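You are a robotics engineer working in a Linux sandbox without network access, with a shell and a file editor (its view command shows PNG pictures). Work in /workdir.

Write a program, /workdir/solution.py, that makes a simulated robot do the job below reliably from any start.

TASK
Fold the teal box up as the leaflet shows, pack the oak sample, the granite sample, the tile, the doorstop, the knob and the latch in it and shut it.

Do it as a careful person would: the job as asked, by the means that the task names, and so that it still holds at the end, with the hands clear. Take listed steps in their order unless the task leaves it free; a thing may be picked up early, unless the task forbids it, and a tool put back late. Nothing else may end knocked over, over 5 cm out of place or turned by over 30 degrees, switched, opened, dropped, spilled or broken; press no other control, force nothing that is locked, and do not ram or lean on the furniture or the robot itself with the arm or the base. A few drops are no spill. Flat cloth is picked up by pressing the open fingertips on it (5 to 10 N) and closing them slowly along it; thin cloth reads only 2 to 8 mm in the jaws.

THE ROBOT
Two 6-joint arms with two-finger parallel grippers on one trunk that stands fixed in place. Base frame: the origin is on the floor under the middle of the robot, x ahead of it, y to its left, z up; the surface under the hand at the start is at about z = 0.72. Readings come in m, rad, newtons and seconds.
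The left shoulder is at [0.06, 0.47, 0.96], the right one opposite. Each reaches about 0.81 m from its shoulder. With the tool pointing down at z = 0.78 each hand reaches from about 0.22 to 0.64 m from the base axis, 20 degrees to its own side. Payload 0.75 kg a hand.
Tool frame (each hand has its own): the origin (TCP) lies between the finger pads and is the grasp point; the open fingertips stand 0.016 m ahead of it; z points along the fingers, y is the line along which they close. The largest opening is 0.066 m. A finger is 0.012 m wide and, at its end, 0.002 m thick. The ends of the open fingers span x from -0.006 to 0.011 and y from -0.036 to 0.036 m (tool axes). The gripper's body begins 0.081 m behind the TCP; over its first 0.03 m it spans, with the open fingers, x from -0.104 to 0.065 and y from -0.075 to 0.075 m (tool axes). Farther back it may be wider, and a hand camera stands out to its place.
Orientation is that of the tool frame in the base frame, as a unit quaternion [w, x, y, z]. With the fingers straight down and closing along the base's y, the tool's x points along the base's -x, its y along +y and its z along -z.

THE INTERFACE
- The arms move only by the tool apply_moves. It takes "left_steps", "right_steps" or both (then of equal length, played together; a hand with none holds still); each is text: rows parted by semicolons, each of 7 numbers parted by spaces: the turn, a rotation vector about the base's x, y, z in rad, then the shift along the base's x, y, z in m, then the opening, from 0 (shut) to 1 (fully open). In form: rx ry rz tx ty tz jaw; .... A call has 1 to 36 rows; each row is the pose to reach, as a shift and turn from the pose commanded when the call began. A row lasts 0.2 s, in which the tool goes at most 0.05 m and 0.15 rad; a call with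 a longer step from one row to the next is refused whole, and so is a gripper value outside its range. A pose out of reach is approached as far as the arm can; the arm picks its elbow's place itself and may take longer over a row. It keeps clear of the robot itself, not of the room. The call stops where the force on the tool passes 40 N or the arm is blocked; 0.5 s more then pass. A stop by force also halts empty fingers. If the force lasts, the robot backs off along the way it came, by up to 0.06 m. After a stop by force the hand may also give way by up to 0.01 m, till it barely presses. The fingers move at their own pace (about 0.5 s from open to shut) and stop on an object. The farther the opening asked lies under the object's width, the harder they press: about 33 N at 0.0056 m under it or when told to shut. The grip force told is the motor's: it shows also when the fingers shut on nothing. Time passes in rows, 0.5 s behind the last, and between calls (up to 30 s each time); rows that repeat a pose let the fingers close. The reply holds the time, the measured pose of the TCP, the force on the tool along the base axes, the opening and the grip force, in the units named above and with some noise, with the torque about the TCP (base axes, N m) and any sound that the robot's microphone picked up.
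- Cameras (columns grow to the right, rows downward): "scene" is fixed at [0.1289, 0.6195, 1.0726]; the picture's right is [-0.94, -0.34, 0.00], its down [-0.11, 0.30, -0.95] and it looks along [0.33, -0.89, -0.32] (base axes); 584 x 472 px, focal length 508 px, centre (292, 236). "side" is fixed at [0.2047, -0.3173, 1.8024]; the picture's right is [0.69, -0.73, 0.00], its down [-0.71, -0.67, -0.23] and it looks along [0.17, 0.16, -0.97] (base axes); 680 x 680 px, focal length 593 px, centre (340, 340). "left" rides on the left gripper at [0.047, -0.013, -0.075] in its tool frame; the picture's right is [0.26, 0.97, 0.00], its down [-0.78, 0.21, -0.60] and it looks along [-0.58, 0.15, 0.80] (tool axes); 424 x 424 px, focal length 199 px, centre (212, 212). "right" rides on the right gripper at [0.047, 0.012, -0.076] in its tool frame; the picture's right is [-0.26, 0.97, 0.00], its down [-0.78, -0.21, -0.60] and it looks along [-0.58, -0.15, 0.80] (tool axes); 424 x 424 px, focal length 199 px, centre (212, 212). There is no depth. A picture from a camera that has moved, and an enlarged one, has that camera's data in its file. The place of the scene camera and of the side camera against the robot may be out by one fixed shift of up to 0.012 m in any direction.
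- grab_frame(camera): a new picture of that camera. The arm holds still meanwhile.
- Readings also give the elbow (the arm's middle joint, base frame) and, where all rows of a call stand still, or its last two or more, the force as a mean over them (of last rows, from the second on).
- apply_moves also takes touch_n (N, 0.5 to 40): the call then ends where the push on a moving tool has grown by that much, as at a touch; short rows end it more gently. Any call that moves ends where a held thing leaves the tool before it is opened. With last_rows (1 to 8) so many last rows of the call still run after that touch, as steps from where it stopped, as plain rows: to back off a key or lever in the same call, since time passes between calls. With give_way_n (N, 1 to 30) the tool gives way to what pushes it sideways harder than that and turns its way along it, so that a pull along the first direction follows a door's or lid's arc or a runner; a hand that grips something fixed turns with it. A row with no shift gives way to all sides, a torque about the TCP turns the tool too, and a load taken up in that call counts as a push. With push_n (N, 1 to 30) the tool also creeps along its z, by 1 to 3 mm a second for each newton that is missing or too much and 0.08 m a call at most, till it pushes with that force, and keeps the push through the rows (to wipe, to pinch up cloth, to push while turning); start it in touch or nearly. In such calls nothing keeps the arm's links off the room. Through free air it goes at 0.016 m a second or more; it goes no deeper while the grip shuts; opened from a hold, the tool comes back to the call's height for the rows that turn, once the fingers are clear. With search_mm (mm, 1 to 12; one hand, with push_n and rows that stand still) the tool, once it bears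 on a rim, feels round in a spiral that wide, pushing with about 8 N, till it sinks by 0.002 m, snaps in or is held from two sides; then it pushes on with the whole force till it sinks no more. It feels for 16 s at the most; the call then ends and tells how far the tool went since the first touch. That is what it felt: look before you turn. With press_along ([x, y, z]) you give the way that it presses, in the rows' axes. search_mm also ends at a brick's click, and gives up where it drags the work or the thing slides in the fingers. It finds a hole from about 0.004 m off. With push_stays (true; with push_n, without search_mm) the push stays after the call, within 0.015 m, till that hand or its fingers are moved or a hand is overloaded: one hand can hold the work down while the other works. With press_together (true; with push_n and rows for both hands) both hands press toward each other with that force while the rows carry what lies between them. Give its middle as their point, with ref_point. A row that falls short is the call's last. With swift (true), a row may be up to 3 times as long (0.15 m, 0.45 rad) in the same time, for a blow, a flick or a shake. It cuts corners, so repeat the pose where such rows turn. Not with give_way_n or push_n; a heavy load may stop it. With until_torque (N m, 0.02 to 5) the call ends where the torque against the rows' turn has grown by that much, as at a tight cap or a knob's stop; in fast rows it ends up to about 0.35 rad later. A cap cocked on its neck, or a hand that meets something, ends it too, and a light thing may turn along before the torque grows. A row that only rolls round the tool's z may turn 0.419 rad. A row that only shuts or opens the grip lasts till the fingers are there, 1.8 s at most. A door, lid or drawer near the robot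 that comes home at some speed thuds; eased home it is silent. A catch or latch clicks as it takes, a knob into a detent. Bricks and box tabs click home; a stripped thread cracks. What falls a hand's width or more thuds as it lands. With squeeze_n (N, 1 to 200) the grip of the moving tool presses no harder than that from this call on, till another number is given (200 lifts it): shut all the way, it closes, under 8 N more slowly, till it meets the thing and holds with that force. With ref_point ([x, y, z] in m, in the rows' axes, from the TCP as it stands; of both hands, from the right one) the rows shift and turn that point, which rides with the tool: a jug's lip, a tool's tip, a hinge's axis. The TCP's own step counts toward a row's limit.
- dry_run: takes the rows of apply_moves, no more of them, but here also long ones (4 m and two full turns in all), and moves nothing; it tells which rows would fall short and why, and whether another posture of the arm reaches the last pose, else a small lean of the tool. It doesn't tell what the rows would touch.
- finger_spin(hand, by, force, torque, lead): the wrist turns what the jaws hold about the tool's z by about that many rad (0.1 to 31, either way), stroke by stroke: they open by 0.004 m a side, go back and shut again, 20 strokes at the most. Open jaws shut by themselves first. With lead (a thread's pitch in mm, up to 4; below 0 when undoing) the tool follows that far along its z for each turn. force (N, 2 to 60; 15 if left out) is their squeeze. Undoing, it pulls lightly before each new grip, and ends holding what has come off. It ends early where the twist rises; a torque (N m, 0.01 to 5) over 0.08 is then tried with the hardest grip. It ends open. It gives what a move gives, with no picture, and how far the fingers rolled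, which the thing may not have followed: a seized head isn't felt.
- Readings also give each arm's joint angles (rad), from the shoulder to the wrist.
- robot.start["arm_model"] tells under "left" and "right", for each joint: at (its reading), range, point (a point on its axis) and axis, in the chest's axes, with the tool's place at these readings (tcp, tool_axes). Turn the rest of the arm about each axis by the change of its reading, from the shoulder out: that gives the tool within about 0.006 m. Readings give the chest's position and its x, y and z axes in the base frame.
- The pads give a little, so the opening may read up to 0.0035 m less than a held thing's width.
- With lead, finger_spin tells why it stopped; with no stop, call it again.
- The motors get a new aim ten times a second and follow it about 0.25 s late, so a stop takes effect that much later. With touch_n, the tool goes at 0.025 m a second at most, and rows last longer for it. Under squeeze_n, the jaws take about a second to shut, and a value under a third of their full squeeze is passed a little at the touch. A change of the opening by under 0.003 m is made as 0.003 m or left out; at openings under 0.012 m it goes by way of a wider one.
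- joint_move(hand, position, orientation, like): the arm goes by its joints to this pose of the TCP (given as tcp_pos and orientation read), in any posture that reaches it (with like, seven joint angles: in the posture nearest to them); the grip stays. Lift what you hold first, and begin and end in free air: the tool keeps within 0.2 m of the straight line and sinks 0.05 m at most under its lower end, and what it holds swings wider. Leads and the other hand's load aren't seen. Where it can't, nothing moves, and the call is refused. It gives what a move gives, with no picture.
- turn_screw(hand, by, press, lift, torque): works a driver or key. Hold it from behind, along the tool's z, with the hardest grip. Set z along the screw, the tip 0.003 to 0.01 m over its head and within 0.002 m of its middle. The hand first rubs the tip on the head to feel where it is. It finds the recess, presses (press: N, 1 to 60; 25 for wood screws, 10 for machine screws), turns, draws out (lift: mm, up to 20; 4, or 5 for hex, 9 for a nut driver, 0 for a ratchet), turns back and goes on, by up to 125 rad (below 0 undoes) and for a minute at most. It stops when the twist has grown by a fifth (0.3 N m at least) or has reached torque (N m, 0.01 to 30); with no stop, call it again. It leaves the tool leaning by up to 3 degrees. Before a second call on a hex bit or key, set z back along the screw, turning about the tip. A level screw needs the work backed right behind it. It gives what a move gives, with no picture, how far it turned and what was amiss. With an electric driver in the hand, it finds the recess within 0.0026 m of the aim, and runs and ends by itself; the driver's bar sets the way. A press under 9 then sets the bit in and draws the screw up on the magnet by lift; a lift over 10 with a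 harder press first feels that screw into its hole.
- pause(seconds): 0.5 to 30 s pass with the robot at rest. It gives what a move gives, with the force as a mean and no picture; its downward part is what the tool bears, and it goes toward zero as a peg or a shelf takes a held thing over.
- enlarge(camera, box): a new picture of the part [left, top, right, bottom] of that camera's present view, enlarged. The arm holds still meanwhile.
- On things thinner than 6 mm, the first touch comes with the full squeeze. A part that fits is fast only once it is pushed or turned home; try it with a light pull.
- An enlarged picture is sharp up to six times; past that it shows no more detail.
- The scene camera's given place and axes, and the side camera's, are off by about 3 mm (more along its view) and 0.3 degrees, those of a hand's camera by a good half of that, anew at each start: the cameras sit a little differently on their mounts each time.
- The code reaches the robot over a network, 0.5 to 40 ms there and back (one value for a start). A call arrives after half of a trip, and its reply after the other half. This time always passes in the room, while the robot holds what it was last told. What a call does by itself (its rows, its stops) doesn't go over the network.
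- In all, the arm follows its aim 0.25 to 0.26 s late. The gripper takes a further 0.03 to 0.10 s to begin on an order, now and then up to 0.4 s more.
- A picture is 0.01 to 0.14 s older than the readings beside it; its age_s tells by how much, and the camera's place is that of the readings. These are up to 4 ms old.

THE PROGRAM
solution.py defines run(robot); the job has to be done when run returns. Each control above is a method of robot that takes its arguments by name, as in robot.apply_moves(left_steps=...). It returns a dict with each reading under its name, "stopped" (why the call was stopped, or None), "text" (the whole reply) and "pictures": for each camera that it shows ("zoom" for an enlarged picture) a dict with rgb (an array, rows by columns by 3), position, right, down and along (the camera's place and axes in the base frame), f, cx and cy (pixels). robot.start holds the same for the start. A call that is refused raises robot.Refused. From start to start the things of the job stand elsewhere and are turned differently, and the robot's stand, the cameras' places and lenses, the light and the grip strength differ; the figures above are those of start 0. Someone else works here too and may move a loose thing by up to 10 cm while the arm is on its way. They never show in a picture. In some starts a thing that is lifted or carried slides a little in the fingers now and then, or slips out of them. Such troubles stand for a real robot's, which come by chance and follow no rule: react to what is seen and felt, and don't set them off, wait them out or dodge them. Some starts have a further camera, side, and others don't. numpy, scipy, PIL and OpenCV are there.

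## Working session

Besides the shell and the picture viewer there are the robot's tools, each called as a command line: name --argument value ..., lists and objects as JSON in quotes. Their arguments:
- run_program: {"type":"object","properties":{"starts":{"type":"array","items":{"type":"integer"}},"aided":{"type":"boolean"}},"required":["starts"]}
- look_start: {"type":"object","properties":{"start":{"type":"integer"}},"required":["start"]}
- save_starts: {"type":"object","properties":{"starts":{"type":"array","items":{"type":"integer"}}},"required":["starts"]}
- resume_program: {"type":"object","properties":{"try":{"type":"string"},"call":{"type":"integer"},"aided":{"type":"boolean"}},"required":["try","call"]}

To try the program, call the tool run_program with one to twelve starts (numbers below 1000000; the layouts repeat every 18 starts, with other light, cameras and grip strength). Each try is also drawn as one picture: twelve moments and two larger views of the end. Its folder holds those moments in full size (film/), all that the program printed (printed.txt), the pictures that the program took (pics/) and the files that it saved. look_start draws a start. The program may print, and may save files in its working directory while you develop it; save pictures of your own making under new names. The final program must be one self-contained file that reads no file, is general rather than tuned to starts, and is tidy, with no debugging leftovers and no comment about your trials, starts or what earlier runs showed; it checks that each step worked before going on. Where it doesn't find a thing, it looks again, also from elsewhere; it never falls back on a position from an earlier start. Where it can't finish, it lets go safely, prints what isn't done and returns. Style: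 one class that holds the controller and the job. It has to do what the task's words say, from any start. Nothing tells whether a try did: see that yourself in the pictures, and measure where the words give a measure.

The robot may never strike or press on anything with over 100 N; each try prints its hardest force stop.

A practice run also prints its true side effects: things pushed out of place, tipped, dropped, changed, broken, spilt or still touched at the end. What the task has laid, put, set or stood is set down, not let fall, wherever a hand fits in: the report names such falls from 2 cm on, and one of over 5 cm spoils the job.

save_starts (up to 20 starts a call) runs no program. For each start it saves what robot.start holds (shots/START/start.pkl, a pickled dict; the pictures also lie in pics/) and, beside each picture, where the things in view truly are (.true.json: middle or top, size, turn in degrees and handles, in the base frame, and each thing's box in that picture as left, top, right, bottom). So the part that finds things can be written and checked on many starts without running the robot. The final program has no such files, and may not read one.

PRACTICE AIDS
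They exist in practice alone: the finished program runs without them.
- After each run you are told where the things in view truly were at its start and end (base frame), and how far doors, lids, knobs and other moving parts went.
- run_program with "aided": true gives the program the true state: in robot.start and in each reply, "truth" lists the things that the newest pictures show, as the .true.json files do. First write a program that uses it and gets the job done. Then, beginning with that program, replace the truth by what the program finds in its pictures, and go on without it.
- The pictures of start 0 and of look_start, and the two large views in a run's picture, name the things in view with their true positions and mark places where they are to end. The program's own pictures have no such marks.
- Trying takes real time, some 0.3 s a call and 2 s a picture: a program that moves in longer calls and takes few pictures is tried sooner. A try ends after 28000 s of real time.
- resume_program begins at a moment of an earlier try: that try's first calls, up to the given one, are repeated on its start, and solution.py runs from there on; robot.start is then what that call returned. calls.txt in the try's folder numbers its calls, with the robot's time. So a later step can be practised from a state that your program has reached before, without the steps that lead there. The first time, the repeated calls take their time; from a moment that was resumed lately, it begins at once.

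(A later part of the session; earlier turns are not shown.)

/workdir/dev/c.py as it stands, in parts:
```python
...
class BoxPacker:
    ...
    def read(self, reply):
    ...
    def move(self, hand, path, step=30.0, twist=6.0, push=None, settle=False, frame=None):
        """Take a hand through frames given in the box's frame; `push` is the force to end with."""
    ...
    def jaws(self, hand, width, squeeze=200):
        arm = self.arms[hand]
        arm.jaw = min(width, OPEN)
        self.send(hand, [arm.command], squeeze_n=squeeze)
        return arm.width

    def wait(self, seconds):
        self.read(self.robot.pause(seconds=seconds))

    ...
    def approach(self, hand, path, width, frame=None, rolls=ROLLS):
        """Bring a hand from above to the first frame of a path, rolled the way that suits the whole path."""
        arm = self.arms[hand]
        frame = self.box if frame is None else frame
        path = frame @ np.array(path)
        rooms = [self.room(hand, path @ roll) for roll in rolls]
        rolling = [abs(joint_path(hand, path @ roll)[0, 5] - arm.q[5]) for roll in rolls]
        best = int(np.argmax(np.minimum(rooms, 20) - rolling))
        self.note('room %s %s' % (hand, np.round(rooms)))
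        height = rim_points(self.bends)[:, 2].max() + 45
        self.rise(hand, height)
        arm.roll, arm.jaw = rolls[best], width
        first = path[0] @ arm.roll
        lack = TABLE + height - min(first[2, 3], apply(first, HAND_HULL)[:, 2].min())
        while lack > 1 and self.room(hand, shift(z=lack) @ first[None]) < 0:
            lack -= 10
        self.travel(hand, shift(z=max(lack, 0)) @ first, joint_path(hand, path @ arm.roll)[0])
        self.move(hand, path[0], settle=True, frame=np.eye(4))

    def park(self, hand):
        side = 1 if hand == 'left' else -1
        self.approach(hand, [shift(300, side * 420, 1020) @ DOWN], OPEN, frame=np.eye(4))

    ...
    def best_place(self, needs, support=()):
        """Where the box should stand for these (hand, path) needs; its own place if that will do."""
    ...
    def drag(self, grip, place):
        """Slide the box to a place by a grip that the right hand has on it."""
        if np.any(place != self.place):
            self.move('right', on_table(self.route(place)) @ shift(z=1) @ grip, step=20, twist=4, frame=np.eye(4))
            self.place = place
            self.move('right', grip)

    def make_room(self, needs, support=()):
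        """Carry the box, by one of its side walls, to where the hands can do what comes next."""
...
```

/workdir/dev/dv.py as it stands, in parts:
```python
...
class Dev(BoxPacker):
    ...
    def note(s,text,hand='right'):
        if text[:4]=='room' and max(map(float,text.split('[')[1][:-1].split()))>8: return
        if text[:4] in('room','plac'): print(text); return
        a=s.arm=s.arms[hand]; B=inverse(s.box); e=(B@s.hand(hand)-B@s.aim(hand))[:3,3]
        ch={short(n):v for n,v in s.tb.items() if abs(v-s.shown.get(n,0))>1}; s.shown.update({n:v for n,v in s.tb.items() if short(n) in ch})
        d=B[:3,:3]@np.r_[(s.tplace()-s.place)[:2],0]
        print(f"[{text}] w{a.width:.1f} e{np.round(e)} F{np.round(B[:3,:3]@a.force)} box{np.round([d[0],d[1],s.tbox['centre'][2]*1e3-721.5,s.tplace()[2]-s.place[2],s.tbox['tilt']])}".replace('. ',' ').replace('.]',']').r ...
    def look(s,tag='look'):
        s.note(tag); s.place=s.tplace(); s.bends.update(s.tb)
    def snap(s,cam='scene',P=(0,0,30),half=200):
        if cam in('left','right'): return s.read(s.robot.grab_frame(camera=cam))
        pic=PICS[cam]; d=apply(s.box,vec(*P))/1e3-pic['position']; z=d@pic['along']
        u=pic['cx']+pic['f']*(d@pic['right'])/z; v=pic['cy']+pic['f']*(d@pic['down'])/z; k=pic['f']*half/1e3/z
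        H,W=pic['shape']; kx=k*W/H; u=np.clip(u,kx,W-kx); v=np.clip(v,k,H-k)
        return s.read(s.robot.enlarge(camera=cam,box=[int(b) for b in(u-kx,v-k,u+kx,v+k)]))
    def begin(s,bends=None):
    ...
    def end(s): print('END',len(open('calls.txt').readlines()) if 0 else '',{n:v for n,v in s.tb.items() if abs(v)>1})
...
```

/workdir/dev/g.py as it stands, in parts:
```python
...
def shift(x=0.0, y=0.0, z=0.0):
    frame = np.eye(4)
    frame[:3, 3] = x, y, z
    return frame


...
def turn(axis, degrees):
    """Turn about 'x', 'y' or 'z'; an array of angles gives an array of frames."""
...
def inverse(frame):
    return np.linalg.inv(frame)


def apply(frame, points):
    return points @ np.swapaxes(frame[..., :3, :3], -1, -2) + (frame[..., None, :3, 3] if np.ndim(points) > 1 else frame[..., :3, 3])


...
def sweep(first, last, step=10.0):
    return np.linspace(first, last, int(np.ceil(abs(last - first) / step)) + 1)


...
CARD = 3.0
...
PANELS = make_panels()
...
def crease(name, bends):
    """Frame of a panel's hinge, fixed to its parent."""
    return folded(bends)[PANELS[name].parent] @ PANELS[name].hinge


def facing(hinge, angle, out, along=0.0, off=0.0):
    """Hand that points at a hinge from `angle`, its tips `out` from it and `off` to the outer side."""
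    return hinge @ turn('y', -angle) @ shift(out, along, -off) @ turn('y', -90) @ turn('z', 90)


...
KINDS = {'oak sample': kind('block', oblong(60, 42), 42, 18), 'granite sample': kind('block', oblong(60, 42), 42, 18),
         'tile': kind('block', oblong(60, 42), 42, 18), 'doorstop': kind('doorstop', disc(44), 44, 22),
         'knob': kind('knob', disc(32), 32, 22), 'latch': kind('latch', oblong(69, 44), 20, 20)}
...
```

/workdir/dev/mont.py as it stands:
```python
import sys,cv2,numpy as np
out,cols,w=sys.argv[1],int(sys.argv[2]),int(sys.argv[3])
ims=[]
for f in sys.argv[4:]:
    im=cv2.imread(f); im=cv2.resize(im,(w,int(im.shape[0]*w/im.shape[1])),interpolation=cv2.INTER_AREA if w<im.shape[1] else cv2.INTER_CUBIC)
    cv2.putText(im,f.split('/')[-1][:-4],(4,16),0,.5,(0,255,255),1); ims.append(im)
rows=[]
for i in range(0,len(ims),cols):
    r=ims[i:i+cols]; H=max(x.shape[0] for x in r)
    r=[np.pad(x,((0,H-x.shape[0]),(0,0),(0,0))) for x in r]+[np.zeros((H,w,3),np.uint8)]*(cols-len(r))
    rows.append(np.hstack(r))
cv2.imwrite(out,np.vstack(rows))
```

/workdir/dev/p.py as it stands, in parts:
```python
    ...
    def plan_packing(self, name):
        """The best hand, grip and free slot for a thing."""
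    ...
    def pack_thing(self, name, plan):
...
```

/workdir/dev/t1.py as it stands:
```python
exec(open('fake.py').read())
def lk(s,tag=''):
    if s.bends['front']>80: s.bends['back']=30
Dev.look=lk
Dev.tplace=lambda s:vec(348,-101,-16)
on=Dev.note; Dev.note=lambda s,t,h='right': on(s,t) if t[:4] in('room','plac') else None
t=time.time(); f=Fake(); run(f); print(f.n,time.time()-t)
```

resume_program --try "runs/037_start6" --call 391 --aided true

```text
start 6: the program crashed; ended at 983 s after 127 calls; force stops 0; side effects: none; picture: runs/039_start6/film.png
truly, at the start (base frame, m): teal box middle [0.447, -0.156, 0.721], turned -170.0 degrees; oak sample middle [0.268, 0.173, 0.729], turned -67.0 degrees; teal box inside top [0.447, -0.158, 0.723], turned -170.0 degrees; granite sample middle [0.565, 0.218, 0.729], turned -100.0 degrees; tile middle [0.437, 0.289, 0.729], turned 39.0 degrees; doorstop middle [0.36, 0.123, 0.731], turned -65.0 degrees; knob middle [0.588, 0.107, 0.731], turned -72.0 degrees; latch middle [0.464, 0.148, 0.73], turned 172.0 degrees; teal box right front ear middle [0.306, -0.051, 0.721], turned to -0.0 degrees (shut 90.0, open 0.0); teal box right side middle [0.327, -0.177, 0.721], turned to 0.0 degrees (shut 90.0, open 0.0); teal box front wall middle [0.425, -0.032, 0.721], turned to -0.0 degrees (shut 90.0, open 0.0); teal box wall top middle [0.421, -0.004, 0.721], turned to -0.0 degrees (shut 90.0, open 0.0); teal box inner wall middle [0.416, 0.023, 0.721], turned to 0.0 degrees (shut 90.0, open 0.0); teal box right back ear middle [0.349, -0.301, 0.721], turned to 0.0 degrees (shut 90.0, open 0.0); teal box back wall middle [0.468, -0.281, 0.721], turned to -0.0 degrees (shut 90.0, open 0.0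); teal box left front ear middle [0.544, -0.01, 0.721], turned to -0.0 degrees (shut 90.0, open 0.0)
truly, at the end (base frame, m): teal box middle [0.316, -0.04, 0.721], turned 180.0 degrees; oak sample middle [0.27, 0.01, 0.732], turned -90.0 degrees; teal box inside top [0.316, -0.041, 0.723], turned 180.0 degrees; granite sample middle [0.363, 0.008, 0.732], turned 90.0 degrees; tile middle [0.268, -0.091, 0.732], turned 89.0 degrees; doorstop middle [0.36, 0.123, 0.731], turned -65.0 degrees; knob middle [0.588, 0.107, 0.731], turned -72.0 degrees; latch middle [0.464, 0.148, 0.73], turned 172.0 degrees; teal box right back ear middle [0.246, -0.137, 0.747], turned to 90.0 degrees (shut 90.0, open 0.0); teal box right side middle [0.219, -0.039, 0.746], turned to 88.7 degrees (shut 90.0, open 0.0); teal box back wall middle [0.315, -0.165, 0.726], turned to 11.1 degrees (shut 90.0, open 0.0); teal box left back ear middle [0.385, -0.138, 0.747], turned to 89.9 degrees (shut 90.0, open 0.0); teal box wall top middle [0.316, 0.059, 0.771], turned to 81.2 degrees (shut 90.0, open 0.0); teal box left side middle [0.413, -0.04, 0.746], turned to 88.8 degrees (shut 90.0, open 0.0); teal box inner wall middle [0.316, 0.055, 0.747], turned to 97.9 degrees (shut 90.0, open 0.0); teal box front wall middle [0.316, 0.062, 0.746], turned to 89.5 degrees (shut 90.0, open 0.0)
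truly, parts that move: teal box right front ear turns from 90 (shut) to 0 (open) degrees: -0 at the start, -0 to -0 on the way, -0 at the end; teal box right side turns from 90 (shut) to 0 (open) degrees: 0 at the start, 0 to 88.9 on the way, 88.7 at the end; teal box front wall turns from 90 (shut) to 0 (open) degrees: -0 at the start, -0 to 90.5 on the way, 89.5 at the end; teal box wall top turns from 90 (shut) to 0 (open) degrees: -0 at the start, -0 to 81.2 on the way, 81.2 at the end; teal box inner wall turns from 90 (shut) to 0 (open) degrees: 0 at the start, 0 to 99.9 on the way, 97.9 at the end; teal box right back ear turns from 90 (shut) to 0 (open) degrees: 0 at the start, 0 to 90 on the way, 90 at the end; teal box back wall turns from 90 (shut) to 0 (open) degrees: -0 at the start, -0.1 to 87.1 on the way, 11.1 at the end; teal box left front ear turns from 90 (shut) to 0 (open) degrees: -0 at the start, -0 to -0 on the way, -0 at the end
48.8}
[look] w17.8 e[ 1 -2 1] F[-1 1 -3] box[-10  9 -0  3  0] {tuck -3.4, lid -2.7, wing- 72.7}
tuck [7.]
room right [-124.    7.]
[grip] w1.9 e[ 0 -1 1] F[ 3 -1 -0] box[0 0 0 0 0] {tuck -0.5}
[over] w1.9 e[-1 1 3] F[-5 -3 9] box[-1 -3 20 0 11] {back 10.9, tuck 144.0, lid 16.4}
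[look] w17.8 e[-3 -2 -0] F[ 1 -0 -3] box[-3 -3 -0 0 0] {tuck 79.0, lid 2.4}
place [320. -40.   0.] room 27 (here -50)
[look] w19.7 e[ 1 -3 2] F[ 0 1 -3] box[-3 0 -0 0 0] {}
[took oak sample] w41.0 e[-3 -2 -0] F[-1 -4 9] box[ 0 0 -0 0 0] {}
[put oak sample] w41.0 e[ 2 -1 1] F[-3 10 10] box[ 0 0 -0 0 0] {}
[look] w65.6 e[3 2 1] F[-0 -1 1] box[-1 0 -0 0 0] {}
[took granite sample] w41.3 e[-0 -1 1] F[ 8 -3 0] box[ 0 0 -0 0 0] {}
[put granite sample] w41.6 e[ 1 -2 2] F[-5 8 7] box[ 0 0 -0 0 0] {}
[look] w65.6 e[3 2 1] F[-1 -0 -0] box[ 0 0 -0 0 0] {}
[took tile] w41.3 e[-2 -1 -0] F[ 6 -2 7] box[ 0 0 -0 0 0] {}
[put tile] w41.3 e[ 1 -1 3] F[-4 9 9] box[ 0 0 -0 0 0] {}
[look] w65.6 e[4 2 2] F[-1 -0 1] box[ 0 0 -0 0 0] {}
Traceback (most recent call last):
  File "solution.py", line 874, in run
    b.pack_thing(n,plan); b.look()
    ~~~~~~~~~~~~^^^^^^^^
  File "solution.py", line 772, in pack_thing
    self.approach(hand, [shift(z=45) @ plan.take, plan.take], width + 22, base, rolls=ROLLS[:1])
    ~~~~~~~~~~~~~^^^^^^^^^^^^^^^^^^^^^^^^^^^^^^^^^^^^^^^^^^^^^^^^^^^^^^^^^^^^^^^^^^^^^^^^^^^^^^^
  File "solution.py", line 416, in approach
    self.travel(hand, shift(z=max(lack, 0)) @ first, joint_path(hand, path @ arm.roll)[0])
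    ~~~~~~~~~~~^^^^^^^^^^^^^^^^^^^^^^^^^^^^^^^^^^^^^^^^^^^^^^^^^^^^^^^^^^^^^^^^^^^^^^^^^^^
  File "solution.py", line 396, in travel
    self.send(hand, [self.command(hand, q) for q in np.linspace(arm.want, goal, count + 1)[1:]])
    ~~~~~~~~~^^^^^^^^^^^^^^^^^^^^^^^^^^^^^^^^^^^^^^^^^^^^^^^^^^^^^^^^^^^^^^^^^^^^^^^^^^^^^^^^^^^
  File "solution.py", line 327, in send
    reply = self.read(self.robot.apply_moves(**{hand + '_steps': text}, **options))
                      ~~~~~~~~~~~~~~~~~~~~~~^^^^^^^^^^^^^^^^^^^^^^^^^^^^^^^^^^^^^^
Refused: 1.00152 is not a number from 0 to 1
```

```bash
cd /workdir; dev/last 170 | head -22; python3 dev/mont.py m.png 3 500 runs/039_start6/pics/*zoom.png
```

```text
place [ 348. -101.  -16.] room 24 (here 24)
place [ 360. -100.    8.] room 31 (here -40)
   ! heard: click, click
[grip] w8.4 e[-0 -0 1] F[ 4 10 1] box[0 0 0 0 0] {inner 99.9}
[tilted] w8.9 e[1 3 2] F[-0 -1 8] box[ -2 -109 102  1  87] {back 86.6}
[down] w8.4 e[-2 -0 1] F[-3 -8 3] box[-4 -0 0 -1 0] {back 12.9}
[look] w30.5 e[-2 0 1] F[-0 1 -2] box[-3 0 -0 0 0] {inner 97.9}
wing+ [  -2.  -94. -100.]
room right [  -2. -101.]
[grip] w1.9 e[ 3 -0 3] F[ 1 -1 8] box[-2 5 0 1 0] {back 15.9, lid -3.0}
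[over] w4.3 e[ 2 0 -0] F[-4 2 4] box[-51  0 36  9 15] {back 12.6, tuck -12.8, wing+ 148.5, lid -4.6, wing- 4.3}
[look] w17.8 e[-1 1 -3] F[-4 4 2] box[13 20 -0 -4 0] {back 16.0, tuck -2.1, wing+ 72.7, lid -2.1, wing- 1.4}
wing- [  4. -24. -57.]
room right [-170.    4.]
[grip] w1.9 e[ 0 -0 1] F[-0 -1 -0] box[ 0 0 -0 0 0] {wing- 0.1}
[over] w3.8 e[-2 0 1] F[-3 3 4] box[27 -3 50 -5 21] {back 14.4, tuck -14.4, lid 1.1, wing- 148.8}
[look] w17.8 e[ 1 -2 1] F[-1 1 -3] box[-10  9 -0  3  0] {tuck -3.4, lid -2.7, wing- 72.7}
tuck [7.]
room right [-124.    7.]
[grip] w1.9 e[ 0 -1 1] F[ 3 -1 -0] box[0 0 0 0 0] {tuck -0.5}
[over] w1.9 e[-1 1 3] F[-5 -3 9] box[-1 -3 20 0 11] {back 10.9, tuck 144.0, lid 16.4}
[look] w17.8 e[-3 -2 -0] F[ 1 -0 -3] box[-3 -3 -0 0 0] {tuck 79.0, lid 2.4}
```

View /workdir/m.png

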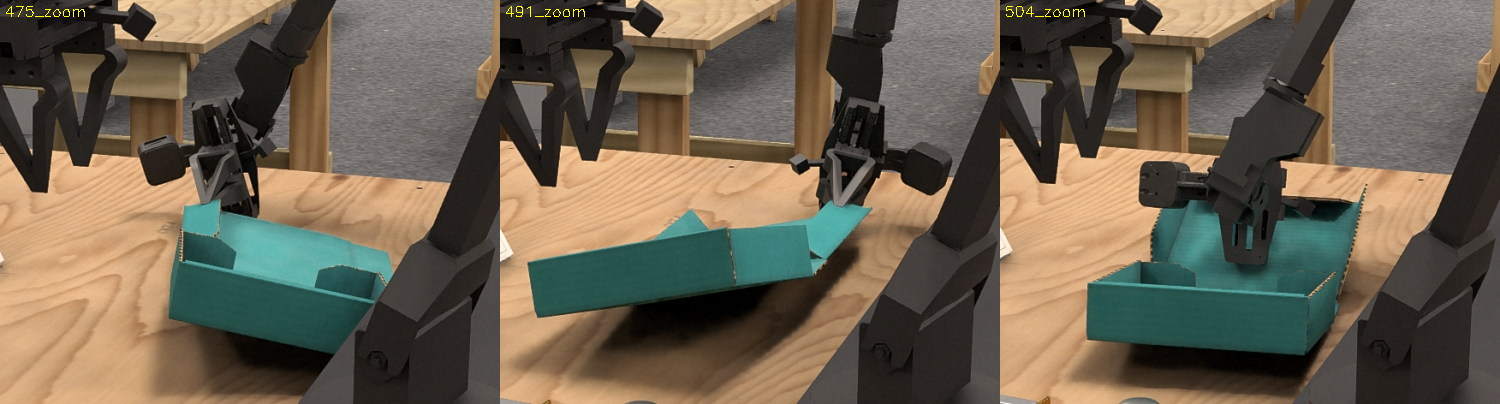

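```bash
cd /workdir
cd dev; sed -i 's/arm.roll, arm.jaw = rolls\[best\], width/arm.roll, arm.jaw = rolls[best], min(width, OPEN)/' c.py
cat > e27.py <<'E'
class X(Dev):
    def wing(s,name,back,angle,pitch=0):
        h=crease(name,{'back':back,'lid':-2}); up=np.sign(h[2,1]) if back>3 else 1
        return facing(h,angle,26,up*56)@turn('y',-up*85)
    def wing_path(s,name):
        r=s.bends['back']; g=s.wing(name,r,0); p=g.copy(); p[:3,:3]=s.wing(name,28,0)[:3,:3]
        return [p@shift(z=-45),p]+[s.wing(name,35,a) for a in sweep(0,160)]
    def tuck_path(s):
        r=s.bends['back']; h=crease('tuck',s.bends); p=facing(h,15,20)
        h=crease('tuck',{'back':8})
        return [p@shift(z=-45),p]+[facing(h,a,20) for a in sweep(15,152)]
    def tilt(s,top=75):
        hinge=PANELS['back'].hinge; grip=facing(shift(0,98.1,1.5)@turn('z',90),90,28)
        path=[grip@shift(z=-55)]+[hinge@turn('y',a)@inverse(hinge)@grip for a in sweep(0,top)]
        here=s.best_place([('right',path)],('back',))
        g=[facing(shift(x,y,3)@turn('z',90),70,8)@turn('z',90) for x in(-48,48) for y in(-54,50)]
        there=s.best_place([('left',g),('right',[grip])])
        s.approach('right',path[:2],30); s.move('right',grip,settle=True); s.jaws('right',0); s.note('grip')
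        s.drag(grip,here)
        s.move('right',path[2:],push=5); s.note('tilted'); s.wait(5); s.move('right',path[:0:-1],push=0); s.note('down')
        s.drag(grip,there)
        s.jaws('right',30); s.move('right',path[0]); s.look()
    def bend(s,name,path,back):
        s.approach('right',path,30); s.move('right',path[1],step=15,settle=True); s.jaws('right',0); s.note('grip')
        s.move('right',path[2:],twist=7); s.note('over'); s.wait(20)
        s.move('right',back,twist=7); s.jaws('right',26); s.move('right',back[-1]@shift(z=-45)); s.look()
    def push(s,back,lid,at,angle):
        T=crease('lid',{'back':back})@turn('y',-lid)@shift(at,0,-CARD/2)
        return facing(shift(0,T[1,3],T[2,3])@turn('z',-90),angle,0)
def run(robot):
    b=X(robot); b.begin({'front ear-': 89.6, 'side-': 88.7, 'back ear-': 90.0, 'front ear+': 89.6, 'side+': 88.7, 'back ear+': 89.9, 'front': 89.5, 'rim': 80.4, 'inner': 98.6})
    b.park('left'); b.tilt(); b.park('right')
    for n in KINDS:
        plan=b.plan_packing(n)
        if plan is None: print('no plan',n); continue
        b.pack_thing(n,plan)
    b.park('left'); b.look(); b.read(robot.grab_frame(camera='side'))
    for n,t in b.tt.items(): print(n,apply(inverse(b.box),np.array(t['centre'])*1e3).round(),t['tilt'],b.packed.get(n))
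    b.things={}
    b.make_room([('right',b.wing_path('wing+')),('right',b.wing_path('wing-')),('right',b.tuck_path())])
    for n in('wing+','wing-'): b.bend(n,b.wing_path(n),[b.wing(n,35,a) for a in sweep(150,95)]+[b.wing(n,22,95)])
    b.bend('tuck',b.tuck_path(),[facing(crease('tuck',{'back':8}),a,20) for a in sweep(145,98)]+[facing(crease('tuck',{'back':22}),98,20)])
    b.snap(P=(0,-100,30)); b.end()
E
./mk g.py c.py j.py p.py dv.py e27.py; sed -i "s/s.bends\['back'\]=30/s.bends['back']=15/" t1.py; python3 t1.py
```

```text
place [ 348. -101.  -16.] room 24 (here 24)
place [320. -40.   0.] room 24 (here -49)
place [320. -40.   8.] room 9 (here -45)
END  {'front ear-': 89.6, 'side-': 88.7, 'back ear-': 90.0, 'front ear+': 89.6, 'side+': 88.7, 'back ear+': 89.9, 'front': 89.5, 'rim': 80.4, 'inner': 98.6}
140 4.76956582069397
```

resume_program --try "runs/037_start6" --call 391 --aided true

```text
start 6: the program ran to its end; ended at 1053 s after 174 calls; force stops 1, the hardest at 40 N; side effects: none; picture: runs/040_start6/film.png
truly, at the start (base frame, m): teal box middle [0.447, -0.156, 0.721], turned -170.0 degrees; oak sample middle [0.268, 0.173, 0.729], turned -67.0 degrees; teal box inside top [0.447, -0.158, 0.723], turned -170.0 degrees; granite sample middle [0.565, 0.218, 0.729], turned -100.0 degrees; tile middle [0.437, 0.289, 0.729], turned 39.0 degrees; doorstop middle [0.36, 0.123, 0.731], turned -65.0 degrees; knob middle [0.588, 0.107, 0.731], turned -72.0 degrees; latch middle [0.464, 0.148, 0.73], turned 172.0 degrees; teal box right front ear middle [0.306, -0.051, 0.721], turned to -0.0 degrees (shut 90.0, open 0.0); teal box right side middle [0.327, -0.177, 0.721], turned to 0.0 degrees (shut 90.0, open 0.0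); teal box front wall middle [0.425, -0.032, 0.721], turned to -0.0 degrees (shut 90.0, open 0.0); teal box wall top middle [0.421, -0.004, 0.721], turned to -0.0 degrees (shut 90.0, open 0.0); teal box inner wall middle [0.416, 0.023, 0.721], turned to 0.0 degrees (shut 90.0, open 0.0); teal box right back ear middle [0.349, -0.301, 0.721], turned to 0.0 degrees (shut 90.0, open 0.0); teal box back wall middle [0.468, -0.281, 0.721], turned to -0.0 degrees (shut 90.0, open 0.0); teal box left front ear middle [0.544, -0.01, 0.721], turned to -0.0 degrees (shut 90.0, open 0.0)
truly, at the end (base frame, m): teal box middle [0.296, -0.044, 0.721], turned -170.0 degrees; oak sample middle [0.237, -0.007, 0.732], turned -81.0 degrees; teal box inside top [0.297, -0.045, 0.723], turned -170.0 degrees; granite sample middle [0.336, 0.008, 0.732], turned 100.0 degrees; tile middle [0.256, -0.103, 0.732], turned 97.0 degrees; doorstop middle [0.351, -0.09, 0.734], turned 36.0 degrees; knob middle [0.346, -0.052, 0.734], turned -93.0 degrees; latch middle [0.294, -0.051, 0.733], turned 99.0 degrees; teal box lid flap middle [0.355, -0.384, 0.742], turned to 84.6 degrees (shut 90.0, open 0.0); teal box lid middle [0.338, -0.287, 0.722], turned to -2.2 degrees (shut 90.0, open 0.0); teal box right lid wing middle [0.246, -0.307, 0.742], turned to 83.3 degrees (shut 90.0, open 0.0); teal box left lid wing middle [0.432, -0.275, 0.742], turned to 83.2 degrees (shut 90.0, open 0.0); teal box back wall middle [0.318, -0.168, 0.722], turned to 1.8 degrees (shut 90.0, open 0.0); teal box right back ear middle [0.245, -0.152, 0.747], turned to 90.0 degrees (shut 90.0, open 0.0); teal box left back ear middle [0.382, -0.129, 0.747], turned to 89.9 degrees (shut 90.0, open 0.0); teal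 box right side middle [0.201, -0.06, 0.746], turned to 88.7 degrees (shut 90.0, open 0.0)
truly, parts that move: teal box right front ear turns from 90 (shut) to 0 (open) degrees: -0 at the start, -0 to -0 on the way, -0 at the end; teal box right side turns from 90 (shut) to 0 (open) degrees: 0 at the start, 0 to 88.9 on the way, 88.7 at the end; teal box front wall turns from 90 (shut) to 0 (open) degrees: -0 at the start, -0 to 90.5 on the way, 89.5 at the end; teal box wall top turns from 90 (shut) to 0 (open) degrees: -0 at the start, -0 to 81.2 on the way, 81.1 at the end; teal box inner wall turns from 90 (shut) to 0 (open) degrees: 0 at the start, 0 to 100 on the way, 97.9 at the end; teal box right back ear turns from 90 (shut) to 0 (open) degrees: 0 at the start, 0 to 90 on the way, 90 at the end; teal box back wall turns from 90 (shut) to 0 (open) degrees: -0 at the start, -0.2 to 69.6 on the way, 1.8 at the end; teal box left front ear turns from 90 (shut) to 0 (open) degrees: -0 at the start, -0 to -0 on the way, -0 at the end
re -49)
   ! heard: click, click
[grip] w8.4 e[0 2 3] F[2 6 0] box[-0 1 0 0 0] {inner 100.0}
[tilted] w8.9 e[ 2 -1 -1] F[ 1 -0 6] box[ -3 -82 96  1 69] {back 69.5}
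[down] w8.4 e[-1 1 2] F[-4 -9 5] box[-5 1 -0 0 0] {back 13.4}
[look] w30.5 e[-2 0 1] F[ 1 2 -3] box[-4 0 -0 0 0] {inner 97.9, back 15.1}
[took oak sample] w41.0 e[-0 1 0] F[ 2 -2 4] box[ 0 0 -0 0 0] {lid -3.6}
[put oak sample] w41.0 e[-1 1 2] F[-4 10 10] box[ 0 0 -0 0 0] {}
[took granite sample] w41.6 e[-4 2 0] F[ 7 -3 0] box[-4 1 -0 1 0] {}
[put granite sample] w41.6 e[-1 0 1] F[-6 7 9] box[-4 1 -0 1 0] {}
[took tile] w41.3 e[ 1 0 -0] F[-2 -0 3] box[-2 2 -0 0 0] {}
[put tile] w41.3 e[ 1 -0 4] F[-4 11 11] box[-2 2 -0 0 0] {}
[took doorstop] w42.7 e[-2 0 0] F[-2 2 4] box[-1 1 -0 0 0] {}
[put doorstop] w42.7 e[ 0 -0 3] F[-2 4 8] box[-1 1 -0 0 0] {}
[took knob] w29.2 e[-3 1 1] F[ 0 -0 0] box[ 1 1 -0 0 0] {}
[put knob] w29.2 e[-0 1 1] F[-5 7 9] box[ 1 1 -0 0 0] {}
[took latch] w19.2 e[-0 -1 2] F[ 5 -4 0] box[ 1 1 -0 0 0] {}
[put latch] w19.2 e[0 1 3] F[-4 7 10] box[ 1 1 -0 0 0] {}
[look] w65.9 e[-1 -1 0] F[ 1 -0 0] box[ 1 1 -0 0 0] {}
oak sample [-50.  50.  12.] 0 ('block', -48, 50)
granite sample [48. 51. 12.] 0 ('block', 48, 50)
tile [-47. -55.  12.] 0 ('block', -48, -54)
doorstop [ 47. -55.  14.] 0 ('doorstop', 48, -58)
knob [ 49. -10.  14.] 0 ('knob', 50, -8)
latch [-2. -1. 13.] 0 ('latch', 0, -2)
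place [320. -40.   8.] room 9 (here -46)
[look] w19.7 e[2 0 3] F[-0 1 -3] box[-2 5 -0 -1 0] {}
[grip] w3.8 e[ 2 -1 -1] F[ 0 -0 2] box[ 0 0 -0 0 0] {back 12.9, lid 1.9}
[over] w3.8 e[ 2 -3 0] F[4 1 2] box[-19  7 14  6  9] {back 24.8, tuck -17.5, lid -1.7, wing+ 138.9}
[look] w26.2 e[-0 -2 2] F[ 0 1 -3] box[-34 -4 -0  5  0] {back 21.2, tuck -8.4, lid -3.7, wing+ 83.3}
[grip] w2.7 e[-1 1 -1] F[ 3 -0 1] box[ 0 0 -0 0 0] {back 18.8, lid 1.6}
[over] w5.1 e[-6 1 -3] F[-6 0 -2] box[ 3 3 2 -2 1] {back 36.0, tuck -20.8, lid -9.3, wing- 138.0}
[look] w25.9 e[ 1 -0 0] F[ 0 0 -4] box[10 -4 -0 -2 0] {back 21.4, tuck -9.1, lid -3.8, wing- 83.3}
[grip] w1.9 e[1 1 3] F[-1 -1 0] box[ 0 1 -0 0 0] {back 20.1, tuck 12.9, lid -1.0}
[over] w1.9 e[ 2 4 12] F[-14 -9 33] box[ 2 3 -0 0 0] {back -0.1, tuck 144.0, lid 14.4}
[look] w25.9 e[-1 4 14] F[ 0 -0 -3] box[ 1 1 -0 0 0] {back 1.8, tuck 84.6, lid -2.2}
END  {'front ear-': 89.6, 'side-': 88.7, 'back ear-': 90.0, 'front ear+': 89.6, 'side+': 88.7, 'back ear+': 89.9, 'front': 89.5, 'rim': 81.1, 'inner': 97.9, 'back': 1.8, 'tuck': 84.6, 'lid': -2.2, 'wing-': 83.3, 'wing+': 83.2}
```

```bash
cd /workdir; ls dev; wc -l dev/g.py dev/c.py dev/j.py dev/p.py dev/dv.py dev/e24.py dev/e27.py dev/vis0.py
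```

```text
arm.py
c.py
cal_005_start24.pkl
cal_005_start6.pkl
dv.py
e1.py
e10.py
e11.py
e12.py
e13.py
e14.py
e15.py
e16.py
e17.py
e18.py
e19.py
e2.py
e20.py
e21.py
e22.py
e23.py
e24.py
e25.py
e26.py
e27.py
e3.py
e4.py
e5.py
e6.py
e7.py
e8.py
e9.py
fake.py
fitfr.py
fitk.py
g.py
hing.py
items.py
j.py
kin0.py
last
lay.py
lib0.py
lib1.py
mk
mont.py
off.py
p.py
st6.py
t1.py
vis0.py
ws.py
  247 dev/g.py
  248 dev/c.py
  229 dev/j.py
   61 dev/p.py
   48 dev/dv.py
   33 dev/e24.py
   43 dev/e27.py
  140 dev/vis0.py
 1049 total
```

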